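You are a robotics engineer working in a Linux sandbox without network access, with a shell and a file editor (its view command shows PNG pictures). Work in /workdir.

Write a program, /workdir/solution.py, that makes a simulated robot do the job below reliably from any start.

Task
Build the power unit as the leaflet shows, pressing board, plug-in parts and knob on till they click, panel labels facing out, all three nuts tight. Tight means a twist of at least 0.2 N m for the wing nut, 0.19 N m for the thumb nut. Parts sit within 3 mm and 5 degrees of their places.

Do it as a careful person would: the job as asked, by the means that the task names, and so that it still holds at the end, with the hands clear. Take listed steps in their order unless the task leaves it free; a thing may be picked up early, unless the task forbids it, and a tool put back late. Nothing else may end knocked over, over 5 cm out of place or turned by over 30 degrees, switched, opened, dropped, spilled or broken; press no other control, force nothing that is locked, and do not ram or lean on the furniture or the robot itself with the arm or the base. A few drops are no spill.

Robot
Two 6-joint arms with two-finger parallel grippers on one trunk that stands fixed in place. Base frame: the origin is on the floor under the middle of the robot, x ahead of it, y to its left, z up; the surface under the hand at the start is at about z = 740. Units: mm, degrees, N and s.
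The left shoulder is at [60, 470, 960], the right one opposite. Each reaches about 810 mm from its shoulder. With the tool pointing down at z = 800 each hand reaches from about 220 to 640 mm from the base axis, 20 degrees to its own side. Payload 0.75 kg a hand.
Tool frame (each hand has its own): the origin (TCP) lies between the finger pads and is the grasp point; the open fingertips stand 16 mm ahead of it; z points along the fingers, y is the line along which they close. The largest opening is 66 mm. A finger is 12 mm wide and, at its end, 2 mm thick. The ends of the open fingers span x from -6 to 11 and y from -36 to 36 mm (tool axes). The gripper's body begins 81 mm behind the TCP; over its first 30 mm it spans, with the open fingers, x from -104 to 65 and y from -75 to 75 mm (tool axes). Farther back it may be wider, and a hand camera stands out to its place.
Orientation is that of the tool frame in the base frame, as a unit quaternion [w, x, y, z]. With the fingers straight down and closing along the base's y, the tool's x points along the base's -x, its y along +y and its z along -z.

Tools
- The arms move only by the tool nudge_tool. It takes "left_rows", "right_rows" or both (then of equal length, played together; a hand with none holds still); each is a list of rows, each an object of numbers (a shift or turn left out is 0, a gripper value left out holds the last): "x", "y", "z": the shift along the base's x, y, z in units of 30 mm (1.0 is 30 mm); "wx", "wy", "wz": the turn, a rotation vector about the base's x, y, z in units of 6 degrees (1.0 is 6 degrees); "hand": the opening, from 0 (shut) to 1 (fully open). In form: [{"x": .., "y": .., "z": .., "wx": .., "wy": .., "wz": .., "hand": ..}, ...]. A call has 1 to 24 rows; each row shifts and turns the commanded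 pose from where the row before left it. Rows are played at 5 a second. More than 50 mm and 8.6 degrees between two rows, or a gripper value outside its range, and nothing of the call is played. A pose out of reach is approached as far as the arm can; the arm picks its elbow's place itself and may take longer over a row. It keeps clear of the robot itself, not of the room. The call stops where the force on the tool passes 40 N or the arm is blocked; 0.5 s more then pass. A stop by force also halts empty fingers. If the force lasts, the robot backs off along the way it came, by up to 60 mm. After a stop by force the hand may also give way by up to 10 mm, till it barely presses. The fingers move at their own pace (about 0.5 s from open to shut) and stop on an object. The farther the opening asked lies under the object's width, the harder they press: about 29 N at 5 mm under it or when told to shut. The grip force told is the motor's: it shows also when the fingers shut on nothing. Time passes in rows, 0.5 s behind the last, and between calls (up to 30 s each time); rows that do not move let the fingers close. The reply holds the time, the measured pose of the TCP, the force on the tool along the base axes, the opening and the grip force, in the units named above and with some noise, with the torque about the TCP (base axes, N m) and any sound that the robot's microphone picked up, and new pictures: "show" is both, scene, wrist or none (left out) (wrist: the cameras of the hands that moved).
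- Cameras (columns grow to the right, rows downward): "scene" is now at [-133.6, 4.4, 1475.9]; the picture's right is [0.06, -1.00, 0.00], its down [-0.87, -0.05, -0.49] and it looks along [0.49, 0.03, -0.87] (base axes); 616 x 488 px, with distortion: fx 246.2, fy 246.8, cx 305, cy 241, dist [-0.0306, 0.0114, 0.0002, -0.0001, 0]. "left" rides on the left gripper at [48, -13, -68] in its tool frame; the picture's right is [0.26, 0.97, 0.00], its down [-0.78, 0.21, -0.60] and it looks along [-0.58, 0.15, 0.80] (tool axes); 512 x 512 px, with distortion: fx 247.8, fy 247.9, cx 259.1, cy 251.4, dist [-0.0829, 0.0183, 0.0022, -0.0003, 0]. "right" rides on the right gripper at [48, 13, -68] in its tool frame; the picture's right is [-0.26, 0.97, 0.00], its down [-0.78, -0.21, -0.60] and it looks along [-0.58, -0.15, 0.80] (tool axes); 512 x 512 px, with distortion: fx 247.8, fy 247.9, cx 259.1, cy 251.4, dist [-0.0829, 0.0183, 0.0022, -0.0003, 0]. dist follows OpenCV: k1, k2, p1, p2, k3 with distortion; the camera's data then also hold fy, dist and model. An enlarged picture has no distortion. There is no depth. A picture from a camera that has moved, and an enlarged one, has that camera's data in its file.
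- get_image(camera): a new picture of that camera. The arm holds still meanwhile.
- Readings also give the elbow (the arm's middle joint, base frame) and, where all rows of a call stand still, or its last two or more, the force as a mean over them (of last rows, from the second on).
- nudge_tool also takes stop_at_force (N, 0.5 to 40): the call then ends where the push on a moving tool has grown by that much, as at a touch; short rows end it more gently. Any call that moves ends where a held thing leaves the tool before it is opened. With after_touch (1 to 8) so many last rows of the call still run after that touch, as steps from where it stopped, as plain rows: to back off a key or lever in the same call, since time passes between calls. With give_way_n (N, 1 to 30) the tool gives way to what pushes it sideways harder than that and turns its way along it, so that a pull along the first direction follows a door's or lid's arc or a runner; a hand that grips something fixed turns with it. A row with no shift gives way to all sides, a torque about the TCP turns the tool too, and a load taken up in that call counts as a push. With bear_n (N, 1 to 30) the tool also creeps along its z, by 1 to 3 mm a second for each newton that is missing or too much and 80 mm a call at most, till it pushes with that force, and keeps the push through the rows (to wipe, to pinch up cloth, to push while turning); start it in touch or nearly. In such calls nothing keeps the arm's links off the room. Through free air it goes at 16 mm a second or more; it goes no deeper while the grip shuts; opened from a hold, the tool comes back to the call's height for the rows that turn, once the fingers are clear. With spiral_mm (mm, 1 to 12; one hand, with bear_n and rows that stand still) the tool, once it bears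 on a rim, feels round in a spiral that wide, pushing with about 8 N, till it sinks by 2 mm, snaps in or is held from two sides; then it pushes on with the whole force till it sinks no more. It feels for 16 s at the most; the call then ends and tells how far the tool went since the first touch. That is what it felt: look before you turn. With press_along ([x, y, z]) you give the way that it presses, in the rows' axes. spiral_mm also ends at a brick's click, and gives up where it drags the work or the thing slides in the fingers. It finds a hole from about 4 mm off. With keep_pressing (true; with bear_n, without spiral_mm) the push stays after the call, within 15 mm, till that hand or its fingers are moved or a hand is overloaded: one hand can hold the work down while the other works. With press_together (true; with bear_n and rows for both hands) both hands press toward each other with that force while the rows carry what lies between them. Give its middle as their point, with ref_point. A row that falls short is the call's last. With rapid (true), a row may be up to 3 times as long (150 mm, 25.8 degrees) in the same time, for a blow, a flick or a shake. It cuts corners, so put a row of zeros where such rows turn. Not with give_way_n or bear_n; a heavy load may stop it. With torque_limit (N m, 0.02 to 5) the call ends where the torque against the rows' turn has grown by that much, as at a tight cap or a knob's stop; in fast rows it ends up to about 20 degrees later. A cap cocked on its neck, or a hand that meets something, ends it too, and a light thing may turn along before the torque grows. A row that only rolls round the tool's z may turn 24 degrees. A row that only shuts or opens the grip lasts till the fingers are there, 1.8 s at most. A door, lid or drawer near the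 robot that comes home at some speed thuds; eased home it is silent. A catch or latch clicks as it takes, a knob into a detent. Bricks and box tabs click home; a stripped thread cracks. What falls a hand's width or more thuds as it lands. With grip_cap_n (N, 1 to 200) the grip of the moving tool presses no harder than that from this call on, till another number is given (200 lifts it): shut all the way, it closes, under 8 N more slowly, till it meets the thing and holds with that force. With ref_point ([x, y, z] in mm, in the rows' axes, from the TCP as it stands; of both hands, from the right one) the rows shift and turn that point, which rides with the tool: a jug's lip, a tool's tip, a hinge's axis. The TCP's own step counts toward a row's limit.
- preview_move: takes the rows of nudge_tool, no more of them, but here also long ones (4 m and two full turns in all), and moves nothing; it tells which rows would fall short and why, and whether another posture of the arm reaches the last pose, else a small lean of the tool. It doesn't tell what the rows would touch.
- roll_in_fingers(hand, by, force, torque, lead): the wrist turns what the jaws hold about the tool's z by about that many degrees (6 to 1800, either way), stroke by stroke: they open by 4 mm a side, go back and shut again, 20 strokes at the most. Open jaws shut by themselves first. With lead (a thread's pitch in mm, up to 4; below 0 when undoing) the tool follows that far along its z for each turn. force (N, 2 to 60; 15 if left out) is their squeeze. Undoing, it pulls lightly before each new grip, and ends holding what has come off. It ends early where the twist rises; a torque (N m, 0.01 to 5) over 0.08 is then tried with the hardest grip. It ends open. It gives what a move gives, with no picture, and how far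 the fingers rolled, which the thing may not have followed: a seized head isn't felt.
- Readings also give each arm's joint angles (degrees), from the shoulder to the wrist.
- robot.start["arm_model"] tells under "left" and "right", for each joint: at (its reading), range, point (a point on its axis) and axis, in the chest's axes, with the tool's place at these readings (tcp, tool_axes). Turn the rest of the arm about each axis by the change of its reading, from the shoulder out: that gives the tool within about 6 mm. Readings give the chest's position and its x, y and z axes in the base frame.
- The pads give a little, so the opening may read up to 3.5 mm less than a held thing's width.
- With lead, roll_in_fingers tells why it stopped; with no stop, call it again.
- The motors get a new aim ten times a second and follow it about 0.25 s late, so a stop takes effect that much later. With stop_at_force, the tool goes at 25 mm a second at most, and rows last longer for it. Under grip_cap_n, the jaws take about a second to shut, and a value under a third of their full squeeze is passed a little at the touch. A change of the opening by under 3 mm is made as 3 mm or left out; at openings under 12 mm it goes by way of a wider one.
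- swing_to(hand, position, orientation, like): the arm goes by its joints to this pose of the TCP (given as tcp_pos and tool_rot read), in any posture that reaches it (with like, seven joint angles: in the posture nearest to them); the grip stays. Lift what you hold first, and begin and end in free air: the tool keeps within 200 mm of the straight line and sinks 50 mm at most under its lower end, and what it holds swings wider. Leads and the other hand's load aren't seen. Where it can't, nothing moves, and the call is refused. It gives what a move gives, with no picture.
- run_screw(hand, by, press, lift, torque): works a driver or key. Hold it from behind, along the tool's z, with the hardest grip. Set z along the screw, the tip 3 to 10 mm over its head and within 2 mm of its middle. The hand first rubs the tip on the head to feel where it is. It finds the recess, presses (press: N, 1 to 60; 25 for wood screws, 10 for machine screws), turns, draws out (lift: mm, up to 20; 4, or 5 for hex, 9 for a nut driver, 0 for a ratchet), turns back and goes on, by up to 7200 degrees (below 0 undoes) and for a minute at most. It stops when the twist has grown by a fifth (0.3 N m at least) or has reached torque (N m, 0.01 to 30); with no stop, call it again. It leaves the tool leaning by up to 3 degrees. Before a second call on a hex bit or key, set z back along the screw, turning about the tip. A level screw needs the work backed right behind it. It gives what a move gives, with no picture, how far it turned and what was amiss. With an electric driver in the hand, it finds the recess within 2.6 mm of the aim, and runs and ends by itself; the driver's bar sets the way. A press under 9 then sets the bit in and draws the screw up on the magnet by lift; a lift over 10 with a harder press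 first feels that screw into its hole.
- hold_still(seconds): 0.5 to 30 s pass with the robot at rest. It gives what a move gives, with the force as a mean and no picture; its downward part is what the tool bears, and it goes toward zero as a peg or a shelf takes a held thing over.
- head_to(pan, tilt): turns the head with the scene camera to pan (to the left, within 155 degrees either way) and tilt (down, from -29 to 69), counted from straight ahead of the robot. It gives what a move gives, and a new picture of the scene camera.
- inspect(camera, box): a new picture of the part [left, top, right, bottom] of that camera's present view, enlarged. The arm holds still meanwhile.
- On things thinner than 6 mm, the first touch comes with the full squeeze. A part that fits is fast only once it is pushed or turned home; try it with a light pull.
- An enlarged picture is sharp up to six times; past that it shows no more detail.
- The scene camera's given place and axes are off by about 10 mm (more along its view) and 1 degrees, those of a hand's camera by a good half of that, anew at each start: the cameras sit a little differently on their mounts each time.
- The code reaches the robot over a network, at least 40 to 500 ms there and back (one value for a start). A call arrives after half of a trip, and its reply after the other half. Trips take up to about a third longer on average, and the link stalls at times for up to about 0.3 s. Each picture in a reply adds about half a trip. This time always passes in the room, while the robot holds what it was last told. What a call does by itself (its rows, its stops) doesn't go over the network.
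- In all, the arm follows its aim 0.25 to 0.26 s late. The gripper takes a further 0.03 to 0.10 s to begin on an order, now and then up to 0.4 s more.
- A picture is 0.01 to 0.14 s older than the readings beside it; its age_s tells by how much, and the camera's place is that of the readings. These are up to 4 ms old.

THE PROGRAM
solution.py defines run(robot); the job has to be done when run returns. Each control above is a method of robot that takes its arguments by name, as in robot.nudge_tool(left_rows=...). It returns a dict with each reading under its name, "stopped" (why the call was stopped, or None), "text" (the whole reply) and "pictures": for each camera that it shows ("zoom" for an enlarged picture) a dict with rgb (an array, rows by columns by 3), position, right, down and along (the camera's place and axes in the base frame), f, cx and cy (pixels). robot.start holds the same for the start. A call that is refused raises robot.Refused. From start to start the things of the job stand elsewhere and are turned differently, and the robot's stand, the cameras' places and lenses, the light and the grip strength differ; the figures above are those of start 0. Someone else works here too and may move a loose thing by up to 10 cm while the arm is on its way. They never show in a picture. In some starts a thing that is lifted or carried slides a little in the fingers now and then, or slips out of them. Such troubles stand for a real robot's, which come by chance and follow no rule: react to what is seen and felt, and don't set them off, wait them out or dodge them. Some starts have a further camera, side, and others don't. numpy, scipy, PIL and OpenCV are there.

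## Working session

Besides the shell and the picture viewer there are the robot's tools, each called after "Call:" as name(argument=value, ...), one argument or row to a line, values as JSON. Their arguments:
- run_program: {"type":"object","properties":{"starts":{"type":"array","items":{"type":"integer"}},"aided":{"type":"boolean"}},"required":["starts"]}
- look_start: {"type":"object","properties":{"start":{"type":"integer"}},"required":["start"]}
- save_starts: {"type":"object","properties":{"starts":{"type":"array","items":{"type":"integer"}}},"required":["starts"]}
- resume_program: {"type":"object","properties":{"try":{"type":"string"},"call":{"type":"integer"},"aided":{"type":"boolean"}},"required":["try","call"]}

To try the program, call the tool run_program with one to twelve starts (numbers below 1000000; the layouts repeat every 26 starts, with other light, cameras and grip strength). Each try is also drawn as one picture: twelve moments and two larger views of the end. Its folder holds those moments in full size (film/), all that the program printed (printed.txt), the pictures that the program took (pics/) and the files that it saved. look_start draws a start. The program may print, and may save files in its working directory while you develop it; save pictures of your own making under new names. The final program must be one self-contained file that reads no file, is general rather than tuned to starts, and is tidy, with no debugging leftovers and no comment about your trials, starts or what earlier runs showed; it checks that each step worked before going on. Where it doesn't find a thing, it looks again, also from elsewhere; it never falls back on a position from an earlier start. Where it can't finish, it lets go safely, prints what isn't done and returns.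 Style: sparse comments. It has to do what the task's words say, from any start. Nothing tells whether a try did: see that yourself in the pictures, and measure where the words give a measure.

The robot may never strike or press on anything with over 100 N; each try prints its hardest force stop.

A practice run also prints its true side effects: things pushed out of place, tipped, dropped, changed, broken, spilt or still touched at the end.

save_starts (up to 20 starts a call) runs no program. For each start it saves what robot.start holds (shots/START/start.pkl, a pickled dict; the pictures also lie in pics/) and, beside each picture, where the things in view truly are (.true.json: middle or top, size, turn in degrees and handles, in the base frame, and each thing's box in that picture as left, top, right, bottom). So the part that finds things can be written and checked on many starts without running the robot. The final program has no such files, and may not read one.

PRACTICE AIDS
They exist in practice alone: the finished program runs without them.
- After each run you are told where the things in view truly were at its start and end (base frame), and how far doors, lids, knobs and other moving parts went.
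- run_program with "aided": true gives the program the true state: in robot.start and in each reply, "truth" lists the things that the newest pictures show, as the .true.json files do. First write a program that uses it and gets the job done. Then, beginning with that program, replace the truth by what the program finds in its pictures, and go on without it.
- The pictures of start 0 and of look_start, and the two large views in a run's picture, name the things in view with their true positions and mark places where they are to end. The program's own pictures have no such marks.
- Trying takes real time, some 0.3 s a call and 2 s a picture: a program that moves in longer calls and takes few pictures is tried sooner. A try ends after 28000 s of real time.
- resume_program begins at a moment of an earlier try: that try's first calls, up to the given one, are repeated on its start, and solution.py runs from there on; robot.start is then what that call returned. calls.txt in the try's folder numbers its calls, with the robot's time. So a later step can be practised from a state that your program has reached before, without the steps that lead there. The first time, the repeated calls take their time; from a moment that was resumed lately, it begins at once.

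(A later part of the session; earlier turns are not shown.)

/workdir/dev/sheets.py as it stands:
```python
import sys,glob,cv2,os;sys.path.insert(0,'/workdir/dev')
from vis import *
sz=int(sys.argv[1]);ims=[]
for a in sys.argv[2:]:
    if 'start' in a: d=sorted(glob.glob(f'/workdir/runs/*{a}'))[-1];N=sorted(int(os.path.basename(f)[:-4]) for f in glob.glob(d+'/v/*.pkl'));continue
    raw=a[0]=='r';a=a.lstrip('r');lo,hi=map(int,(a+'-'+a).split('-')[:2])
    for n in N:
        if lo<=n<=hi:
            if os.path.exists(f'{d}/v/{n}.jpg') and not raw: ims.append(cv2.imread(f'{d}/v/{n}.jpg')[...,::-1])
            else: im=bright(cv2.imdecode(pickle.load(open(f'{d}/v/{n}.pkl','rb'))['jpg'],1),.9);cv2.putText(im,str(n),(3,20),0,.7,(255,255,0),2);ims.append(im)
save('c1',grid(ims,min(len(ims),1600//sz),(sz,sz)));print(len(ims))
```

```bash
cd /workdir && python3 dev/sheets.py 520 044_start66 1134 1136 1163 1165 r1134 1084; grep -E "^(1128|1129|113[0-6]) " runs/044_start66/trace.txt | cut -c1-150
```

```text
6
1128 l 2 [0.0 0.0 0.0] [534.1 601.3 784.9] [14.6 38.8 82.6 1.9 59.7 107.7] [-3.9 0.1 2.5] 1.6
1129 l 5 [6.6 1.7 50.2] [535.8 601.8 817.0] [14.6 36.0 80.9 1.9 64.2 107.8] [1.5 0.6 -6.3] 1.6
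1130 l 11 [15.2 -281.7 51.2] [552.9 322.6 883.6] [-17.5 35.5 68.4 1.8 76.8 59.7] [-10.9 4.3 -2.2] 1.6
1131 l 2 [0.6 -0.2 36.2] [553.1 322.8 902.6] [-17.5 34.6 66.3 1.9 79.8 59.3] [2.2 0.2 -6.8] 1.6
1132 l 6 [1.3 3.3 -15.1] [552.9 322.3 903.5] [-17.4 34.9 65.5 1.9 80.3 29.9] [-9.5 2.4 -1.8] 1.6
1133 r 12 [-74.9 288.2 118.3] [250.7 -167.2 1144.9] [58.4 -34.7 120.0 -1.1 38.4 1.0] [2.1 4.0 3.5] 63.8
1135 l 6 [-3.6 -2.5 12.2] [553.0 323.2 904.0] [-17.5 34.3 66.5 2.0 79.6 59.6] [15.3 -4.6 -0.9] 1.6
```

View /workdir/pics/c1.png

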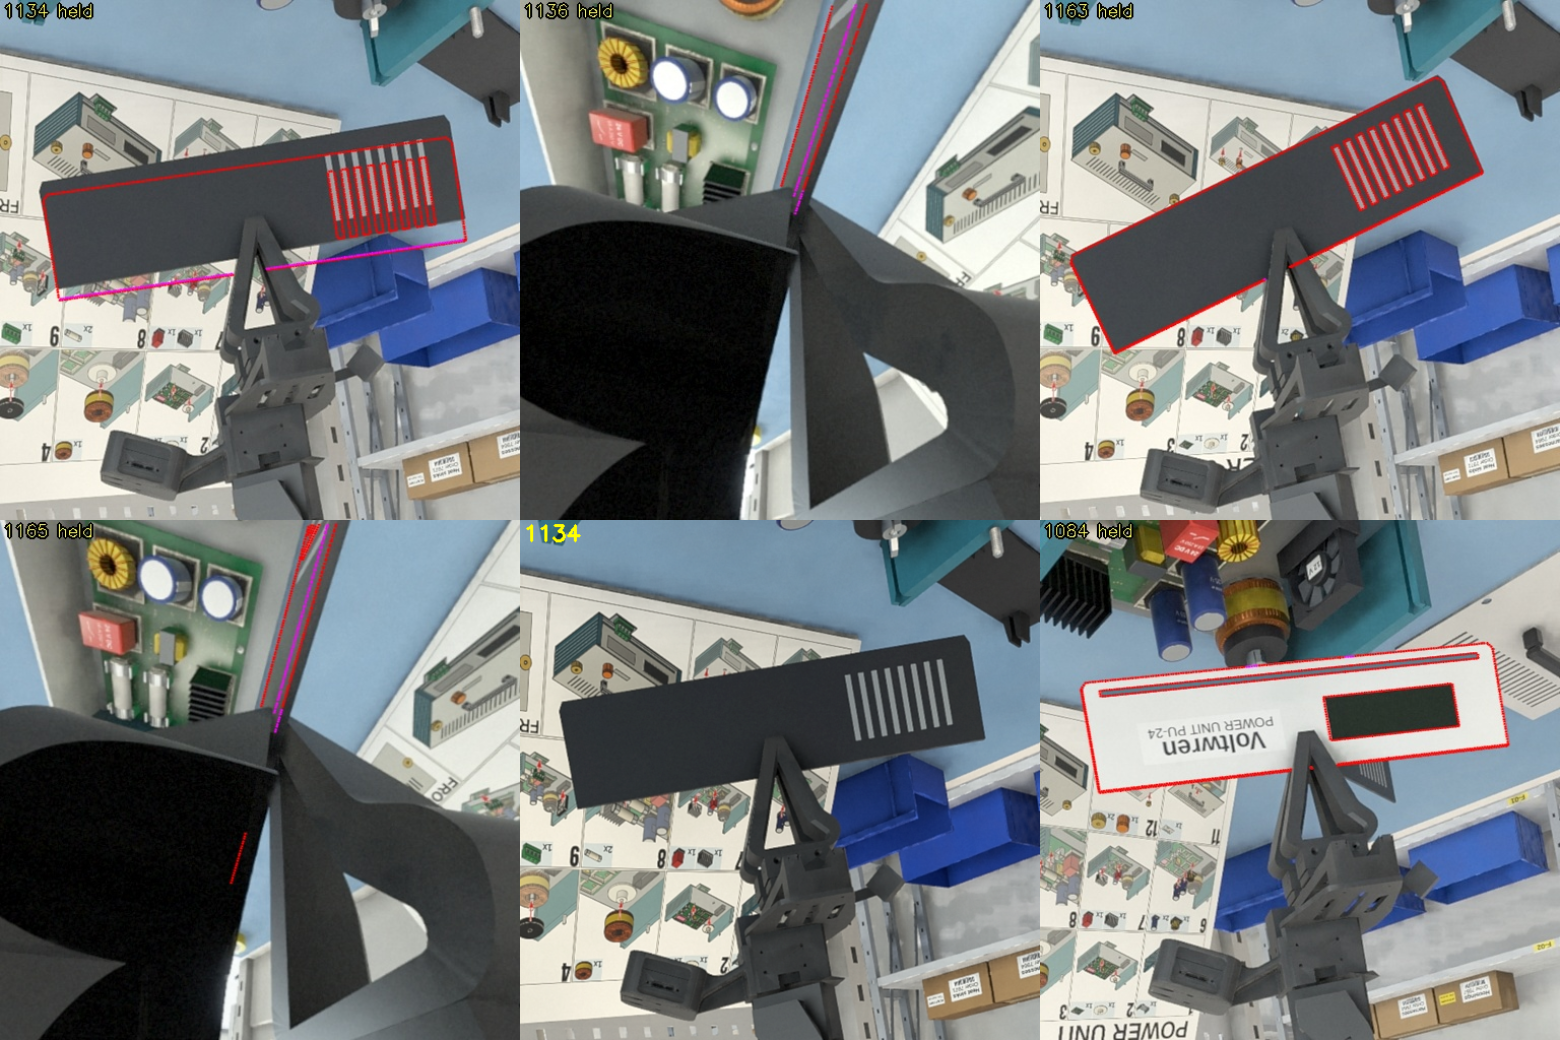

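```bash
cd /workdir && for d in runs/03[5-9]* runs/04[0-4]*; do [ -f $d/log.txt ] && awk -v d=${d#runs/} '/#### STATE/{p=$6 $7} /== pick/{p=$5;n++} /TROUBLE/{ if ($0~/left the tool|slipped/) printf "%s:%s(%s) ", d,p,$1}' $d/log.txt; done; echo; for d in runs/044*; do echo -n "${d#runs/044_start}: "; grep TROUBLE $d/log.txt | sed -E 's/^([0-9]+) [0-9]+ !!! TROUBLE (the )?/\1 /; s/\(stopped in row [0-9]+ \(\w+ hand\)://; s/; the commanded.*//' | head -5 | tr '\n' ';' ; echo; done; grep -n "def fit(" -A52 src/d_vision.py | cut -d- -f2-; grep -n "panel" src/c_parts.py src/i_things.py | cut -c1-190
```

```text
035_start3:wing(508) 037_start13:transformer(101) 037_start14:terminal(881) 037_start14:terminal(885) 037_start14:terminal(889) 037_start21:board(188) 037_start21:choke(729) 037_start21:choke(733) 037_start21:choke(737) 037_start8:lid(1134) 040_start12:choke(543) 040_start23:front(1156) 040_start4:thumbnut(1558) 042_start1:choke(592) 042_start119:board(146) 042_start119:heat(653) 042_start13:capacitor(685) 042_start13:thumb(2194) 042_start20:board(128) 042_start20:lid(1324) 042_start9:thumb(1829) 042_start9:thumb(1903) 043_start38:heat(830) 043_start38:front(1197) 043_start39:board(172) 043_start39:rear(1663) 043_start44:front(1114) 043_start49:choke(586) 043_start49:rear(1238) 044_start53:capacitor(589) 044_start53:lid(1226) 044_start55:capacitor(598) 044_start55:heat(804) 044_start57:heat(920) 044_start63:front(1012) 044_start64:thumbnut(1251) 044_start68:heat(903) 044_start69:board(118) 044_start72:transformer(176) 044_start72:lid(1697) 044_start74:transformer(183) 044_start74:capacitor(705) 044_start74:thumb(1443) 044_start74:thumb(1480) 
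53: 589 left arm fell short  the held thing left the tool;1226 left arm fell short  the held thing left the tool;
55: 598 right arm fell short  the held thing left the tool;804 right arm fell short  the held thing left the tool;1063 fuse does not sit right;
57: 295 disc is not where it was;920 left arm fell short  the held thing left the tool;1034 relay is not where it was;1055 relay is not where it was;1077 relay is not where it was;
63: 1012 left arm fell short  the held thing left the tool;1085 front panel is not where it was;1158 front panel is not to be found;1230 front panel is not to be found;1302 front panel is not to be found;
64: 1251 left arm fell short  the held thing left the tool;
65: 
66: 103 fingers do not get down round the board;113 fingers do not get down round the board;573 capacitor is not where it was;1236 rear panel has turned in the fingers;1238 no place for the rear panel as it is held;
67: 744 heat sink is not where it was;
68: 903 right arm fell short  the held thing left the tool;1206 something is in the way of the fan;1434 knob is not where it was;
69: 118 left arm fell short  the held thing left the tool;704 a poor grip on the capacitor;887 relay is not where it was;913 relay is not where it was;942 relay is not where it was;
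72: 176 left arm fell short  the held thing left the tool;1352 lid does not go in;1423 lid does not go in;1485 lid does not go in;1550 lid does not go in;
74: 183 left arm fell short  the held thing left the tool;705 right arm fell short  the held thing left the tool;1441 unit is not where it was;1443 left arm fell short  the held thing left the tool;1480 left arm fell short  the held thing left the tool;
177:def fit(views, shape, T, prior, others=(), search=0.0, catch=3.0, count=700, start=None):
    """Pose of the shape near T. The outline is slid up to `search` mm, then drawn to edges within `catch` mm."""
    views = views if isinstance(views, list) else [views]
    expected, T = T, T if start is None else start

    def outlines():
        found = [Outline(v, v.shape or shape, T, [*others, *v.hand], count) for v in views]
        return [o for o in found if len(o) >= 12]

    lines = outlines()
    if lines and search:
        view = lines[0].view
        middle = apply(T, lines[0].points.mean(0))
        slid = view.project(middle) + lines[0].slide(T, min(search * view.scale(middle), 150))[0]
        ray, eye = view.rays(slid), view.pose[:3, 3]
        pull = prior[:3, :3] @ ray
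        T = shift(eye + ray * (pull @ (middle - eye)) / (pull @ ray) - middle) @ T
        lines = outlines()
    if not lines:
        return Fit(expected)
    scale = lines[0].view.scale(apply(T, lines[0].points.mean(0)))
    wide, drawn_at = max(catch * scale, 3.0), T
    for width in [*np.geomspace(wide, 2.5, 3 + int(2 * np.log2(wide / 2.5))), 2.5, 2.5]:
        d = offset(drawn_at, T)
        if norm(d[:3]) + norm(d[3:]) * shape.radius > (4.0 if width > 2.5 else 1.0):
            lines, drawn_at = outlines(), T
            if not lines:
                return Fit(expected)
        pitch = 1 if width < 9 else 2 if width < 20 else 3
        matches = [o.match(T, int(width / pitch + 1), pitch, 0.7 * width) for o in lines]
        error, strength, J = (np.concatenate(x) for x in zip(*matches))
        weight = np.concatenate([o.weight for o in lines])
        trust = 1 / (max(weight.sum() / (120 * len(lines)), 1) * (0.25 * width) ** 2
                     + weight.sum() / len(lines) * (SHAPE_ERROR * scale) ** 2)
        d, back = np.zeros(6), prior @ offset(T, expected)
        for soft in (0.8, 0.45, 0.3):
            w = trust * weight * strength / (1 + ((error - J @ d) / (soft * width)) ** 2) ** 2
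            info = (J * w[:, None]).T @ J
            d = np.linalg.solve(info + prior, J.T @ (w * error) + back)
        T = moved(T, d)
    seen = strength / (1 + ((error - J @ d) / 1.5) ** 4)
    return Fit(T, float(weight @ seen / weight.sum()), info, len(weight))
src/c_parts.py:99:def panel_solids(colour, prints):
src/c_parts.py:129:    "front panel": panel_solids("white", [spot(rect(80, 25.5, -55, 34.7), 1.1, "black"),
src/c_parts.py:131:    "rear panel": panel_solids("black", [prism(rect(60, 30, 60, 30), -1.1, -1, "white", "b"),
src/i_things.py:83:    Kind("front panel", [("y", 2, (0, 0, 42))], alike=2, lying="", most=30),
src/i_things.py:84:    Kind("rear panel", [("y", 2, (0, 0, 42))], alike=2, lying="", most=30),
src/i_things.py:132:    Site("front panel", "chassis", (0, -75, 6), 62, 8, reach=560),
src/i_things.py:133:    Site("rear panel", "chassis", (0, 75, 6), 62, 8, reach=560),
```

```bash
cd /workdir && python3 dev/sheets.py 400 044_start63 r1017-1028 1085; grep -E "^(1010|1011|1012|1013) " runs/044_start63/trace.txt | cut -c1-150; for r in 040_start23:1156 043_start38:1197 043_start44:1114 043_start49:1238; do n=${r#*:}; grep -E "^($((n-1))|$n) " runs/${r%:*}/trace.txt | cut -c1-70; done; grep -n "def panel_solids" -A8 src/c_parts.py; grep -n '"rack"' -A4 src/c_parts.py
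```

```text
6
1010 l 2 [0.0 0.0 0.0] [530.4 555.7 785.1] [9.8 36.8 86.4 -0.3 54.1 99.2] [2.4 0.6 4.1] 1.7
1011 l 5 [6.8 1.2 50.6] [528.6 554.4 816.4] [9.7 33.5 85.6 -0.3 58.5 99.4] [0.3 0.8 -4.7] 2.5
1012 l 13 [-90.2 -292.9 52.8] [487.8 406.1 866.3] [-9.0 21.4 95.6 -0.4 60.1 85.7] [-0.7 -0.3 -0.9] 0.0
1013 l 2 [0.0 0.0 0.0] [487.9 406.1 866.3] [-9.0 21.4 95.6 -0.4 60.1 85.7] [-0.8 0.6 0.0] 0.0
1155 l 2 [0.0 0.0 0.0] [489.2 405.3 786.9] [-6.9 29.9 99.2 -3.0 50.7 -
1156 l 5 [6.9 -0.5 46.9] [491.0 404.6 819.8] [-7.0 26.3 97.8 -3.0 55.3
1196 l 2 [0.0 0.0 0.0] [497.5 497.4 785.5] [3.5 30.6 98.2 3.7 52.8 -88
1197 l 5 [7.0 -0.1 47.5] [498.1 497.8 818.4] [3.5 27.0 97.0 3.7 57.5 -
1114 l 14 [-69.9 -288.5 73.0] [480.7 529.8 896.7] [7.9 17.7 95.1 -0.8 
1238 l 4 [-2.1 0.3 51.1] [528.9 406.4 867.7] [-6.1 28.6 83.5 -2.9 67.8
99:def panel_solids(colour, prints):
100-    plate = prism([(-121, 0), (121, 0), (124, 3), (124, 61.5), (-124, 61.5), (-124, 3)], -1, 1, colour)
101-    return [s.at(rx(90 * DEG)) for s in (plate, *prints)]
102-
103-
104-def stand_solids(length, width, x, y, gap, clip, height):
105-    return [prism(rect(length, width), 0, 4, "black"),
106-            *[prism(rect(clip, 3, i * x, j * y + k * gap), 4, height, "black", "")
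107-              for i, j, k in product((-1, 1), repeat=3)]]
135:    "rack": stand_solids(230, 66, 84, 20, 4.5, 20, 18),
136-    "fuse holder": stand_solids(84, 70, 19.5, 18, 9, 9, 17),
137-    "leaflet": [block(0, 350, -215, 215, -3, 0, "white").at(ry(-LEAFLET_LEAN))],
138-}.items()}
139-
```

View /workdir/pics/c1.png

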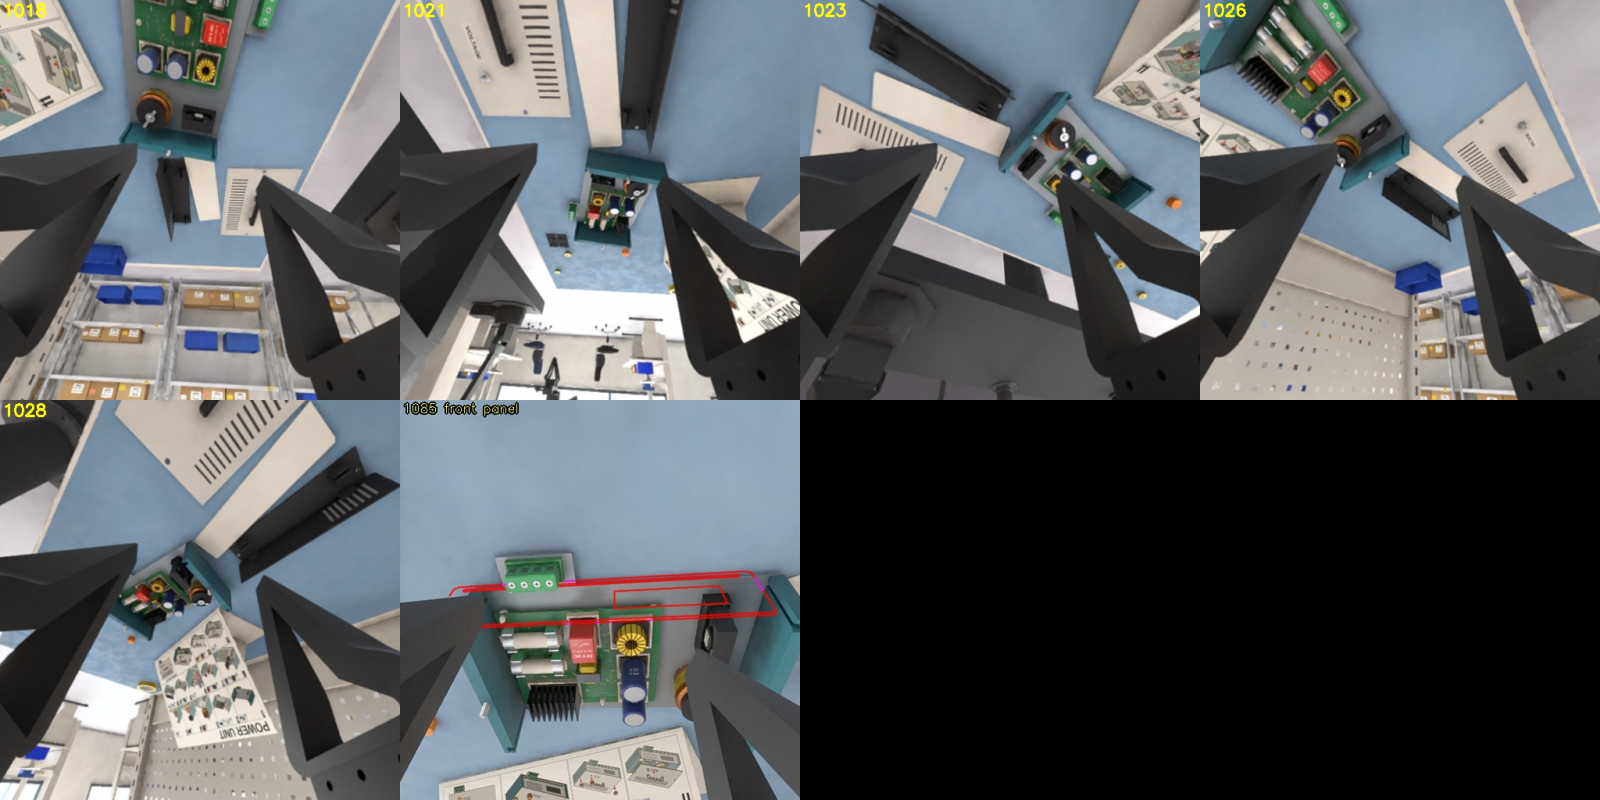

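```bash
cd /workdir
echo == 72; awk '/STATE 16 /,/STATE 17/' runs/044_start72/log.txt | grep -v -E " play | at |evidence|votes|anchor" | cut -d' ' -f1,3- | cut -c1-110 | awk 'NR<34 || /pick|check|TROUBLE|search|sight/'; echo == 74; awk '$1>=1395 && $1<=1530' runs/044_start74/log.txt | grep -v -E " play |evidence|votes" | cut -d' ' -f1,3- | cut -c1-110 | head -60
```

```text
== 72
1307 #### STATE 16 lid
1310 unit 0.73 392 [-0.3 0.3 0.6 -0.2 -0.0 -0.0]
1310 == pick lid 0.71 left 13 9.98
1313 sight lid 0.89 0.93 603 [0.4 0.1 -0.1 0.2 0.0 -0.0]
1318 grip 12.60 33.60
1320 held 0.89 469 [-0.1 -0.3 -0.1 0.1 0.1 -0.3] 12.60
1320 put 0.28 True [366.8 -7.4 808.4]
1322 held 0.88 470 [-0.0 -0.0 -0.0 0.0 0.0 -0.0] 12.60
1323 unit 0.00 0 [0.0 0.0 -0.4 0.0 0.1 -0.0]
1326 held 0.88 469 [-0.0 -0.0 -0.0 -0.0 0.0 -0.0] 12.60
1327 unit 0.00 0 [0.0 0.0 -0.4 0.0 0.1 -0.0]
1334 sunk [0.9 -1.1 6.9 -0.5 -0.4 0.0]
1335 wiggled [0.5 -1.7 6.9 -0.6 -0.6 -0.1]
1337 held 0.89 464 [1.5 -0.0 -0.5 -0.0 3.8 0.2] 12.60
1338 unit 0.00 0 [0.0 0.0 -0.4 0.0 0.1 -0.0]
1342 held 0.89 465 [0.0 -0.0 -0.0 -0.0 0.0 -0.0] 12.60
1343 unit 0.00 0 [0.0 0.0 -0.4 0.0 0.1 -0.0]
1350 sunk [0.9 -0.9 7.0 -0.6 -0.5 -0.0]
1351 wiggled [0.1 -1.2 6.9 -0.5 -0.5 -0.1]
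1352 !!! TROUBLE the lid does not go in
1353 == aside lid
1353 put 1.23 False [532.0 620.0 740.0]
1355 held 0.91 465 [1.3 0.1 -0.5 -0.1 3.6 0.0] 12.60
1360 down [-0.3 -0.0 -0.1 -0.2 -0.2 0.1]
1366 unit 0.74 400 [0.2 0.0 -0.1 -0.0 0.1 0.0]
1366 == pick lid 0.36 left 13 10.03
1369 sight lid 0.87 0.94 607 [-0.2 -0.1 0.1 0.1 -0.2 0.1]
1374 grip 12.60 32.60
1376 held 0.86 460 [0.0 -0.3 -0.2 0.3 -0.2 0.0] 12.60
1376 put 0.26 True [367.1 -7.3 808.2]
1378 held 0.86 462 [0.0 -0.0 0.0 -0.0 -0.0 -0.0] 12.60
1379 unit 0.00 0 [0.0 0.0 -0.2 0.1 0.0 0.0]
1382 held 0.86 463 [0.0 -0.0 0.0 -0.0 -0.0 -0.0] 12.60
1423 !!! TROUBLE the lid does not go in
1437 == pick lid 0.36 left 13 10.03
1440 sight lid 0.88 0.93 625 [1.3 -1.4 0.3 0.1 -0.2 -0.5]
1485 !!! TROUBLE the lid does not go in
1500 == pick lid 0.36 left 13 10.03
1503 sight lid 0.89 0.93 617 [0.1 -1.7 0.3 0.1 -0.2 -0.2]
1550 !!! TROUBLE the lid does not go in
1565 == pick lid 0.36 left 13 10.03
1568 sight lid 0.90 0.93 612 [-0.9 -0.6 0.1 0.1 -0.2 0.2]
1623 !!! TROUBLE the lid does not go in
1638 == pick lid 0.36 left 13 10.03
1641 sight lid 0.90 0.93 611 [-1.4 0.0 0.1 0.1 -0.2 -0.1]
1695 !!! TROUBLE the lid does not go in
1697 !!! TROUBLE the left arm fell short (stopped in row 22 (left hand): the held thing left the tool; the com
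1708 search lid [(0.64, 392, 537, 767), (0.69, 402, 536, 767), (0.76, 422, 533, 767), (0.85, 442, 531, 767), (
1708 == pick lid 0.54 left 13 13.62
1710 sight lid 0.90 0.94 612 [0.0 -0.1 -0.7 -0.0 -0.1 0.1]
1746 sight lid 0.98 0.95 566 [0.2 0.1 -2.4 0.6 0.5 -0.1]
1746 check [-0.3 -0.6 -0.1 0.0 -0.1 0.1] 
== 74
1396 at [0.2 0.8 -0.1 0.2 -0.1 -0.1]
1397 grip 22.80 32.90
1399 held 0.54 485 [-0.1 0.1 0.2 -0.0 0.1 0.0] 22.80
1399 put 0.00 True [408.6 82.3 811.7]
1401 held 0.48 488 [-0.0 0.0 0.0 -0.0 -0.0 0.0] 22.80
1402 unit 0.80 401 [0.3 0.4 0.2 0.1 -0.3 0.1]
1405 held 0.49 488 [0.0 0.0 0.0 0.0 0.0 0.0] 22.80
1406 unit 0.81 374 [-0.1 -0.2 -0.1 0.0 0.1 -0.0]
1407 at [-0.8 -0.4 -0.9 0.1 -0.3 0.1]
1411 at [1.5 0.8 -0.1 -0.1 0.0 0.6]
1415 at [0.6 0.3 -0.1 0.1 0.2 0.5]
1421 sunk [0.5 -0.3 1.1 -0.1 0.0 0.7]
1422 push 8 [0.4 -0.1 1.3 -0.1 0.0 0.7] [-3.0 3.8 6.5]
1423 held 0.43 488 [0.0 0.0 0.0 0.0 0.0 0.0] 22.80
1424   TEXT heard: snap
1424 push 14 [0.2 0.4 0.5 0.1 0.1 0.6] [-1.0 -0.7 6.5]
1428 unit 0.83 399 [-0.3 0.4 0.1 -0.0 -0.2 0.0]
1429 sight knob 0.52 0.90 479 [-0.4 0.1 -0.4 -0.1 -0.2 -0.5]
1429 check [0.1 0.0 0.0 -0.0 0.0 0.0] heard: snap
1429 #### STATE 18 thumb nut
1429 == pick thumb nut 0.65 left 25.50 10.00
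1431 sight thumb nut 0.76 0.78 488 [-0.0 -0.4 -0.7 0.1 0.0 -2.6]
1435 at [-0.3 0.8 -0.9 0.5 -0.4 0.0]
1436 grip 23.60 33.10
1438 held 0.86 541 [-0.0 0.1 -0.3 0.1 0.2 -0.0] 23.60
1438 put 0.27 True [402.0 285.3 809.6]
1440 held 0.76 547 [0.0 0.0 -0.0 0.0 -0.0 -0.0] 23.60
1441 unit 0.44 222 [-0.0 -0.3 0.5 -0.1 0.3 -0.2]
1441 !!! TROUBLE the unit is not where it was
1442 == aside thumb nut
1442 put 1.03 False [392.0 396.0 740.0]
1443   TEXT stopped in row 17 (left hand): the held thing left the tool; the commanded pose is now the measure
1443 !!! TROUBLE the left arm fell short (stopped in row 17 (left hand): the held thing left the tool; the com
1453 search chassis [(0.83, 423, 159, 786)]
1460 search thumb nut [(0.84, 368, 385, 747)]
1469 examine thumb nut 0.79 [367.6 385.4 746.9] [0.1 -0.0 -10.0]
1469 == pick thumb nut 6.09 left 25.50 39.58
1472 sight thumb nut 0.71 0.88 551 [-0.3 -0.2 -0.5 -0.0 0.0 -0.2]
1476 at [2.6 0.4 0.4 -0.1 -0.6 -0.1]
1477 grip 23.20 32.80
1479 held 0.77 485 [-0.4 0.1 -0.2 -0.0 0.3 0.0] 23.20
1479 put 5.34 False [375.1 437.2 752.6]
1480   TEXT stopped in row 6 (left hand): the held thing left the tool; the commanded pose is now the measured
1480 !!! TROUBLE the left arm fell short (stopped in row 6 (left hand): the held thing left the tool; the comm
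1489 search thumb nut [(0.83, 371, 399, 747)]
1498 examine thumb nut 0.75 [371.0 399.6 746.9] [0.0 -0.1 -10.0]
1498 == pick thumb nut 6.10 left 25.50 39.56
1501 sight thumb nut 0.71 0.88 545 [-0.3 0.2 -0.5 -0.0 0.0 -1.7]
1505 at [2.4 -0.8 0.6 0.2 -0.8 -0.4]
1506 grip 23.90 33.60
1508 held 0.64 492 [0.4 0.2 -0.2 0.2 -0.3 0.2] 23.90
1508 put 5.34 False [376.9 458.8 752.6]
1510 held 0.55 503 [0.8 -0.0 0.3 -0.1 -0.2 -0.1] 23.60
1516 down [0.4 -2.2 -2.2 -0.5 -0.2 0.6]
1519 == pick thumb nut 3.07 left 25.50 50.41
1522 sight thumb nut 0.57 0.76 478 [0.7 -0.5 -0.0 0.1 -0.0 -0.0]
1526 at [-2.9 0.6 -0.0 0.4 0.3 0.1]
1527 grip 23.90 32.90
1529 held 0.58 549 [0.4 -0.0 0.3 -0.0 -0.0 0.0] 23.90
1529 put 1.71 False [420.0 376.0 740.0]
```

```bash
cd /workdir && cat > dev/att.py <<'EOF'
# attempts (aim rounds) per step and run
import sys,glob,re
for d in sorted(glob.glob('/workdir/runs/*')):
    if d.split('/')[-1]<sys.argv[1]: continue
    try: L=[l.split() for l in open(d+'/log.txt')]
    except: continue
    n={};i=-1;prev=''
    for w in L:
        if len(w)<3 or w[2] in('play','TEXT'): continue
        if w[2]=='####': i=int(w[4]);n[i]=0
        if w[2]=='sunk' and prev=='at': n[i]+=1
        prev=w[2]
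    print(d.split('/')[-1].replace('start','').ljust(8),' '.join('%2s'%('.' if n.get(k)==1 else n.get(k,'-')) for k in range(20)))
print(' '*8,'se bo tr di wn ch c1 c2 hs re f1 f2 tb fa fp rp li kn n1 n2')
EOF
python3 dev/att.py 042; awk '$1>=1708 && $1<=1746' runs/044_start72/log.txt | grep -E "unit|sunk|wigg|put| at " | cut -d' ' -f1,3-;  grep -E "^(1308|1309|1333|1738) " runs/044_start72/trace.txt | cut -c1-110; sed -n 1,284p src/f_motion.py
```

```text
042_1     .  .  .  .  .  .  .  .  .  6  .  .  .  .  .  .  .  .  .  .
042_11    .  .  .  .  .  .  .  .  .  .  .  .  .  .  .  2  .  .  .  .
042_119   .  .  .  .  0  .  .  .  2  .  .  .  .  .  -  -  -  0  0  -
042_121   .  .  .  .  0  .  .  .  .  .  .  .  .  .  -  -  -  0  0  -
042_122   .  .  .  .  0  .  .  .  .  .  0  0  .  .  -  -  -  0  0  -
042_123   .  .  .  .  0  .  .  .  .  .  .  0  .  .  -  -  -  0  0  -
042_13    .  .  .  .  .  .  .  .  .  .  2  .  .  .  .  2  .  2  3  .
042_14    .  .  .  .  0  -  -  -  -  -  -  -  -  -  -  -  -  -  -  -
042_20    .  .  .  .  .  .  .  .  .  .  .  .  .  .  .  .  5  .  .  .
042_3     .  .  .  .  .  .  .  .  .  4  .  3  .  6  .  .  .  .  3  .
042_5     .  .  .  .  .  .  .  .  2  .  .  .  .  .  .  2  .  .  .  8
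042_9     .  .  .  .  .  .  .  .  .  .  .  .  .  .  .  .  .  .  2  .
043_35    .  .  .  .  .  .  .  .  .  .  .  .  .  .  .  .  .  .  5  .
043_38    .  .  .  .  .  .  .  .  .  .  2  .  .  .  2  7  .  .  .  .
043_39    .  .  .  .  .  3  .  .  .  .  4  .  .  .  .  4  -  -  -  -
043_40    .  .  2  .  .  .  .  .  .  .  .  .  .  7  .  .  .  .  2  .
043_41    .  .  .  .  .  .  .  .  .  .  .  .  2  .  .  .  .  .  0  -
043_43    .  .  .  .  .  .  .  .  .  .  2  .  .  .  .  5  .  .  .  4
043_44    .  .  .  .  .  .  .  .  .  .  .  2  2  .  .  .  .  .  .  .
043_45    .  .  .  .  .  .  .  .  .  .  .  .  .  .  .  .  .  .  .  .
043_46    -  -  -  -  -  -  -  -  -  -  -  -  -  -  -  -  -  -  -  -
043_47    .  .  .  .  .  .  .  .  .  .  .  .  .  .  .  .  .  .  .  .
043_48    .  .  .  .  .  .  .  .  .  .  .  .  .  .  .  .  3  .  . 16
043_49    .  .  .  .  .  .  .  .  .  .  .  .  .  .  .  .  .  .  .  .
044_53    .  .  .  .  .  .  .  .  .  .  .  .  .  .  .  .  .  .  .  .
044_55    .  .  .  .  .  .  .  .  .  .  3  2  .  .  .  .  .  .  .  4
044_57    .  3  .  .  .  .  .  .  4  0  -  -  -  -  -  -  -  -  -  -
044_63    .  .  .  .  .  .  .  .  .  .  .  .  .  .  0  -  -  -  -  -
044_64    .  .  .  .  .  .  .  .  .  .  .  .  .  .  .  .  .  .  .  .
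044_65    .  .  .  .  .  .  .  .  .  2  .  .  .  .  2  .  .  .  .  .
044_66    .  .  .  .  .  .  .  .  .  .  .  .  .  .  .  3  -  -  -  -
044_67    2  .  .  .  .  .  .  .  .  2  .  .  .  2  .  .  .  .  .  .
044_68    .  .  .  .  .  .  .  .  .  .  2  .  .  .  .  .  .  .  .  .
044_69    .  .  .  .  .  .  .  .  .  0  -  -  -  -  -  -  -  -  -  -
044_72    .  2  .  .  .  .  .  .  .  .  .  .  .  .  .  . 13  .  2  .
044_74    .  .  .  .  .  .  .  .  .  2  .  .  .  .  .  .  2  .  .  .
         se bo tr di wn ch c1 c2 hs re f1 f2 tb fa fp rp li kn n1 n2
1714 at [-1.0 -0.4 -0.9 -0.1 0.1 -0.4]
1717 put 0.26 True [367.3 -7.1 808.3]
1720 unit 0.00 0 [0.0 0.0 -0.3 0.1 0.0 0.0]
1724 unit 0.00 0 [0.0 0.0 -0.3 0.1 0.0 0.0]
1725 at [-0.5 -0.4 0.3 -0.1 0.0 0.2]
1729 at [-0.6 -0.4 1.1 -0.2 -0.1 -0.7]
1733 at [-0.0 0.9 0.2 -0.2 -0.0 0.5]
1739 sunk [0.5 -0.3 7.4 -0.7 -0.5 0.4]
1740 wiggled [-1.1 0.3 3.1 -0.3 -0.3 0.4]
1741 sunk [-0.5 -0.5 2.8 -0.6 -0.5 0.4]
1745 unit 0.00 0 [0.0 0.0 -0.3 0.1 0.0 0.0]
1308 l 18 [-136.1 360.8 99.7] [304.9 468.8 1021.2] [-0.5 -20.0 115.3 0.1 84.7 -0.2] [7.0 0.5 1.9] 65.9
1309 r 24 [31.8 444.5 -104.9] [354.8 -26.5 920.8] [63.0 33.7 66.8 -16.8 77.0 -97.5] [-5.2 -10.1 -1.8] 65.9
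1333 l 1 [0.0 0.0 -3.0] [368.3 -8.6 835.6] [-58.3 42.8 65.6 2.9 60.1 -14.0] [3.1 -4.9 7.4] 12.6
1738 l 1 [0.0 0.0 -3.0] [367.1 -6.0 835.6] [-58.0 42.3 66.5 2.2 59.9 -13.9] [0.5 -0.8 5.4] 12.6


# ---------------------------------------------------------------- moving an arm with soft, sticky joints

STIFFNESS = np.array([43, 265, 227, 78, 37, 10.4]) * 1000
SAG = np.array([0, 0.133, 0.11, 0, 0, 0]) * DEG / 1000
PLAY = np.array([0.13, 0.0, 0.38, 0.17, 0.15, 0.2]) * DEG
OPENING = 66.0
ROW_UNITS = np.repeat((30, 6 * DEG), 3)
DOWN = ry(np.pi)
CLEAR_SIGHT = unit(np.array([0, -0.4, 1]))
PARK = np.array([0, -20, 115, 0, 85, 0]) * DEG


class Trouble(Exception):
    """A step did not go as planned."""


class Stopped(Trouble):
    """The robot ended a move early."""


class Missing(Trouble):
    """A part is gone from where it was put in."""


class Arm:
    def __init__(self, robot, side):
        self.robot, self.side, self.shoulder = robot, side, shift(SHOULDERS[side])
        self.heard, self.twists = "", []
        self.lens, self.bench_tint, self.balance = None, None, np.ones(3, np.float32)
        self.note(robot.start)
        self.kin = Kinematics(side)
        self.aim = self.q + self.lead(self.q, 0)

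    def nominal(self, q):
        return chain(self.shoulder, q)[-1]

    def note(self, reply):
        q = np.delete(reply[self.side + "_joint angles"], 2) * DEG
        q[[0, 3, 5]] *= -1 if self.side == "left" else 1
        frames = chain(self.shoulder, q)
        J = jacobian(frames, frames[-1, :3, 3])[:3]
        miss = reply[self.side + "_tcp_pos"] - frames[-1, :3, 3]
        self.reply, self.q = reply, q + J.T @ np.linalg.solve(J @ J.T + 250 ** 2 * np.eye(3), miss)
        self.width = reply[self.side + "_width"]
        self.listen(reply)

    def listen(self, reply):
        self.heard += "".join(line for line in reply["text"].splitlines() if line.startswith("heard"))
        return reply

    @property
    def tool(self):
        return self.kin.tool(self.q)

    @property
    def clicked(self):
        return "click" in self.heard or "snap" in self.heard

    @property
    def parked(self):
        return abs(self.q - PARK).max() < 5 * DEG

    @property
    def squeezing(self):
        return self.reply[self.side + "_grasp_force"] > 8

    @property
    def torque(self):
        return self.reply[self.side + "_wrist_torque"][2]

    def lead(self, q, way):
        """How far the aim lies ahead of joints that move this way."""
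        torque = gravity(chain(self.shoulder, q))
        return way * (PLAY + (0, 0.1 * DEG / 1000 * max(torque[1], 2000), 0, 0, 0, 0)) - SAG * torque

    def leverage(self, q):
        """The motion of the pads per motion of the joints."""
        frames = chain(self.kin.base, q + self.kin.bent(q))
        return jacobian(frames, apply(frames[-1], PAD))

    def nudge(self, steps, width=None, **options):
        rows = [dict(zip(("x", "y", "z", "wx", "wy", "wz"), (step / ROW_UNITS).tolist())) for step in steps]
        if width is not None:
            rows[0]["hand"] = float(np.clip(width / OPENING, 0, 1))
        for i in range(0, len(rows), 24):
            self.note(self.robot.nudge_tool(**{self.side + "_rows": rows[i:i + 24]}, **options))
            if self.reply["stopped"] or "out of reach" in self.reply["text"]:
                self.aim = self.q + self.lead(self.q, 0)
                self.kin.shunned += [] if self.reply["stopped"] else [self.tool]
                raise Stopped(f"the {self.side} arm fell short ({self.reply['stopped'] or 'out of reach'})")

    def grip(self, width, **options):
        self.nudge(np.zeros((2, 6)), width, **options)

    def play(self, path, width=None, push=None, **options):
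        """Leads the joints through the path, a row each; with `push`, against something, with a force and torque each."""
        steps, last, T = [], self.q, self.nominal(self.aim)
        rest = self.lead(last, 0)
        way = np.clip((self.aim - last - rest) / (self.lead(last, 1) - rest), -1, 1)
        if push is not None:
            way = np.sign(push[0] @ self.leverage(last)) * (0, push[0][2] != 0, 0, 0, 0, push[0][5] != 0)
        for i, q in enumerate(path):
            way = np.clip(way + (q - last) / (0.03 * DEG), -1, 1)
            aim = q + self.lead(q, way) + (0 if push is None else push[i] @ self.leverage(q) / STIFFNESS)
            last, before, T = q, T, self.nominal(aim)
            step = offset(before, T)
            parts = int(max(norm(step[:3]) / 48, norm(step[3:]) / (8.5 * DEG))) + 1
            steps += [step / parts] * parts
        self.nudge(steps, width, **options)
        self.aim = self.q + self.lead(self.q, way) if push is None else aim

    def relax(self):
        self.play([self.q] * 2, push=np.zeros((2, 6)))

    def shove(self, force):
        """Presses down and eases off again in one call, so that no click falls between two calls."""
        self.play([self.q] * 8, push=np.outer([force] * 7 + [2], (0, 0, -1, 0, 0, 0)))

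    def jiggle(self, twist):
        """Bears down lightly while it leans to all sides in turn, and twists to and fro."""
        pushes = [(1.5 * np.cos(a), 1.5 * np.sin(a), -3, 0, 0, 6000 * twist * np.sin(1.5 * a)) for a in np.arange(12) * 60 * DEG]
        self.play([self.q] * 13, push=np.array([*pushes, (0, 0, -2, 0, 0, 0)]))

    def stroke(self, T, axis, relief):
        """The joint path that turns the hand from T clockwise about the upright axis, as far as it goes."""
        tools = np.array([about(axis, rz(-a * DEG)) @ T for a in range(0, 335, 5)])
        good = (slack(self.kin.rough_joints(tools)) > 0) & (relief.pinch(tools, 36, True) < 3)
        return np.array([self.kin.joints(T) for T in tools[:np.argmin(np.r_[good, False])]])

    def twist(self, path):
        """Turns on along the path, bearing down lightly. Returns the twist beyond that of free running, N m."""
        self.play(path, push=[np.array([0, 0, -1.5, 0, 0, -1])] * len(path))
        self.twists.append(self.torque)
        readings, free = self.twists[-1:], np.median(self.twists)
        while len(readings) < 4 and np.mean(readings) > free + 0.16:
            self.nudge(np.zeros((1, 6)))
            readings.append(self.torque)
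            log("readings", np.array(readings) * 100, free)  #D
        return np.mean(readings) - free

    def take_up_play(self):
        """Brings the shoulder's aim to where that joint is about to sink."""
        before, play = self.aim, (self.q + self.lead(self.q, 0.8) - self.aim) * (0, 1, 0, 0, 0, 0)
        if play[1] > 0.25 * DEG:
            self.aim = before + play
            log("play", play[1] / DEG)  #D
            self.nudge([offset(self.nominal(before), self.nominal(self.aim))])

    def creep(self, move, free=True):
        """Shifts the hand down without turning its aim, which it follows far more steadily."""
        before, frames = self.q, chain(self.shoulder, self.q)
        gain = self.leverage(self.q) @ np.linalg.inv(jacobian(frames, frames[-1, :3, 3]))
        step, rows = np.linalg.solve(gain[:3, :3], move), int(norm(move) / 4) + 1
        self.aim = joints_for(inv(self.shoulder) @ shift(step) @ self.nominal(self.aim))
        self.nudge([np.r_[step / rows, 0, 0, 0]] * rows)
        if free:
            way = np.sign(self.q - before) * (abs(self.q - before) > 0.15 * DEG)
            self.aim = self.q + np.clip(self.aim - self.q, *(self.lead(self.q, np.where(way, way, k)) for k in (-1, 1)))

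    def paced(self, path, speed=40.0):
        """The dense joint path in rows of at most `speed` mm, easing in and out."""
        path = np.array(path)
        poses = [self.nominal(q) for q in path]
        steps = np.array([offset(a, b) for a, b in zip(poses, poses[1:])])
        length = np.r_[0, np.cumsum(np.maximum(norm(steps[:, :3], axis=1) / speed, norm(steps[:, 3:], axis=1) / (7.4 * DEG)))]
        n = int(length[-1] + 1) + (length[-1] > 0.5)
        pace = np.minimum(np.minimum(np.arange(n), np.arange(n)[::-1]) + 0.5, 1)
        at = np.cumsum(pace) / pace.sum() * length[-1]
        return np.array([np.interp(at, length, joint) for joint in path.T]).T

    def follow(self, path, width=None, speed=40.0):
        self.play(self.paced(path, speed), width)

    def swing(self, q, width=None):
        self.follow(np.linspace(self.q, q, 20), width)

    def line(self, start, end, step):
        d = offset(start, end)
        n = int(max(norm(d[:3]) / step, norm(d[3:]) / (6 * DEG))) + 1
        return [self.kin.joints(moved(start, d * k / n)) for k in range(1, n + 1)]

    def slide(self, T, speed=12.0, width=None):
        self.play(self.line(self.tool, T, speed), width)

    def rise(self, height, speed=12.0):
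        self.slide(raised(self.tool, height), speed)

    def miss(self, T, points):
        """How far sideways these points of the tool are from where T puts them."""
        return norm((apply(T, points) - apply(self.tool, points))[..., :2], axis=-1).max()

    def bearings(self, T):
        out = unit((T - self.shoulder)[:3, 3] * (1, 1, 0))
        return np.array([out, np.cross(UP, out), UP])

    def aloft(self, T, height, reserve):
        return shift((reserve, reserve, height) @ self.bearings(T)) @ T

    def poise(self, T, point, slant=1.0):
        """Comes down over T on a slant, so that no joint has to turn back through its play."""
        if self.tool[2, 3] < T[2, 3] + 24:
            self.slide(self.aloft(T, 32, 3.5 * slant))
        self.slide(self.aloft(T, 17, 2.2 * slant), 8)
        self.close_in(self.aloft(T, 7, 0.7 * slant), point)

    def close_in(self, T, point):
        self.take_up_play()
        axes, radius = self.bearings(T), norm((T - self.shoulder)[:2, 3])
        out, side, up = axes @ (apply(T, point) - apply(self.tool, point))
        if -0.1 < side < 0.4:
            side = 0
        else:
            side += (np.sign(side) * PLAY[0] - self.aim[0] + self.q[0]) * radius * (0.8 if side > 0 else 0.5)
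        self.creep((min(out, 0), side, min(up, 0)) @ axes)

    def sink(self, steps):
        """Goes straight down by these steps; True if the hand is held up."""
        short = 0.0
        self.take_up_play()
        for step in steps:
            height = self.tool[2, 3]
            self.creep(-step * UP, free=False)
            short = max(0.7 * short + 0.9 * step - height + self.tool[2, 3], 0)
            if short > 2.3:
                return True
        return False

    def travel(self, T, relief, width=None, load=np.zeros((0, 3))):
        """Takes the hand and its load over everything to T."""
        points = np.vstack([hand_at(self.width), hand_at(width or 0), load])
        ends = np.array([self.q, self.kin.joints(T)])
        drawn_in = np.where((1, 0, 0, 0, 0, 1), ends, PARK)
        for straight, corners in ((True, ends), (False, ends), (False, [ends[0], *drawn_in, ends[1]])):
            way = [q for a, b in zip(corners, corners[1:])
                   for q in np.linspace(a, b, 3 + int((abs(b - a) * (30, 30, 25, 12, 12, 8)).max()))]
            poses = np.array([self.kin.tool(q) for q in way])
            if straight:
                poses[:, :3, 3] = np.linspace(poses[0, :3, 3], T[:3, 3], len(poses))
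            lift = np.maximum(relief.lift(posed(poses, points)) + 16, 0)
            z = np.pad(poses[:, 2, 3] + np.minimum(lift, 170), 1)
            z = np.max([z[2:], z[1:-1], z[:-2]], 0)
            poses[:, 2, 3] = np.minimum(np.maximum.accumulate(z), np.maximum.accumulate(z[::-1])[::-1])
            path = np.array([self.q, *self.line(self.tool, poses[0], 15), *map(self.kin.joints, poses[1:]),
                             *self.line(poses[-1], T, 15)])
            if lift.max() < 170 and slack(path).min() > -7 * DEG and abs(np.diff(path, axis=0)).max() < 25 * DEG:
                break
        path[:, 1] = np.minimum(path[:, 1], HIGHEST[1])
        if poses[0, 2, 3] > self.tool[2, 3] + 25:
            start = len(self.line(self.tool, poses[0], 15))
            self.follow(path[:start + 1], speed=25)
            path = np.vstack([self.q, path[start:]])
        self.follow(path, width, 30 if len(load) else 40)

    def watch(self, point):
        """Turns the camera to the point from near the shoulder."""
        postures = [np.r_[heading(point - self.shoulder[:3, 3]), np.array([-35, 120, 0, pitch, 0]) * DEG] for pitch in range(20, 90, 3)]
        self.swing(max(postures, key=lambda q: unit(apply(inv(self.kin.tool(q) @ self.kin.eye), point)) @ CLEAR_SIGHT))

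    def close_view(self, points, margin):
        """An enlarged picture of these points and `margin` mm around them."""
        p = apply(inv(self.tool @ self.kin.eye), points)
        p[:, 2] = np.maximum(p[:, 2], 0.6 * norm(p[:, :2], axis=1))
        pixels = np.clip(cv2.projectPoints(p, 0 * UP, 0 * UP, *self.lens)[0][:, 0], 0, 512)
        half = np.clip(np.ptp(pixels, axis=0).max() / 2 + margin * self.lens[0][0, 0] / p[:, 2].mean(), 50, 256)
        middle = np.clip((pixels.min(0) + pixels.max(0)) / 2, half, 512 - half)
        return self.picture([*(middle - half), *(middle + half)] if half < 215 else None)

    def picture(self, box=None):
        if box is None:
            picture = self.listen(self.robot.get_image(camera=self.side))["pictures"][self.side]
            self.lens = lens_of(picture)
        else:
            picture = self.listen(self.robot.inspect(camera=self.side, box=[int(b) for b in box]))["pictures"]["zoom"]
        view = View(picture)
        view.arm, view.width = self, self.width
        view.q = joints_for(inv(self.shoulder) @ view.read @ inv(MOUNTS[self.side]))
        return self.locate(view)

    def locate(self, view):
        view.tool = self.kin.tool(view.q)
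        view.pose, view.hand = view.tool @ self.kin.eye, finger_bodies(view.tool, view.width)
        return view
```

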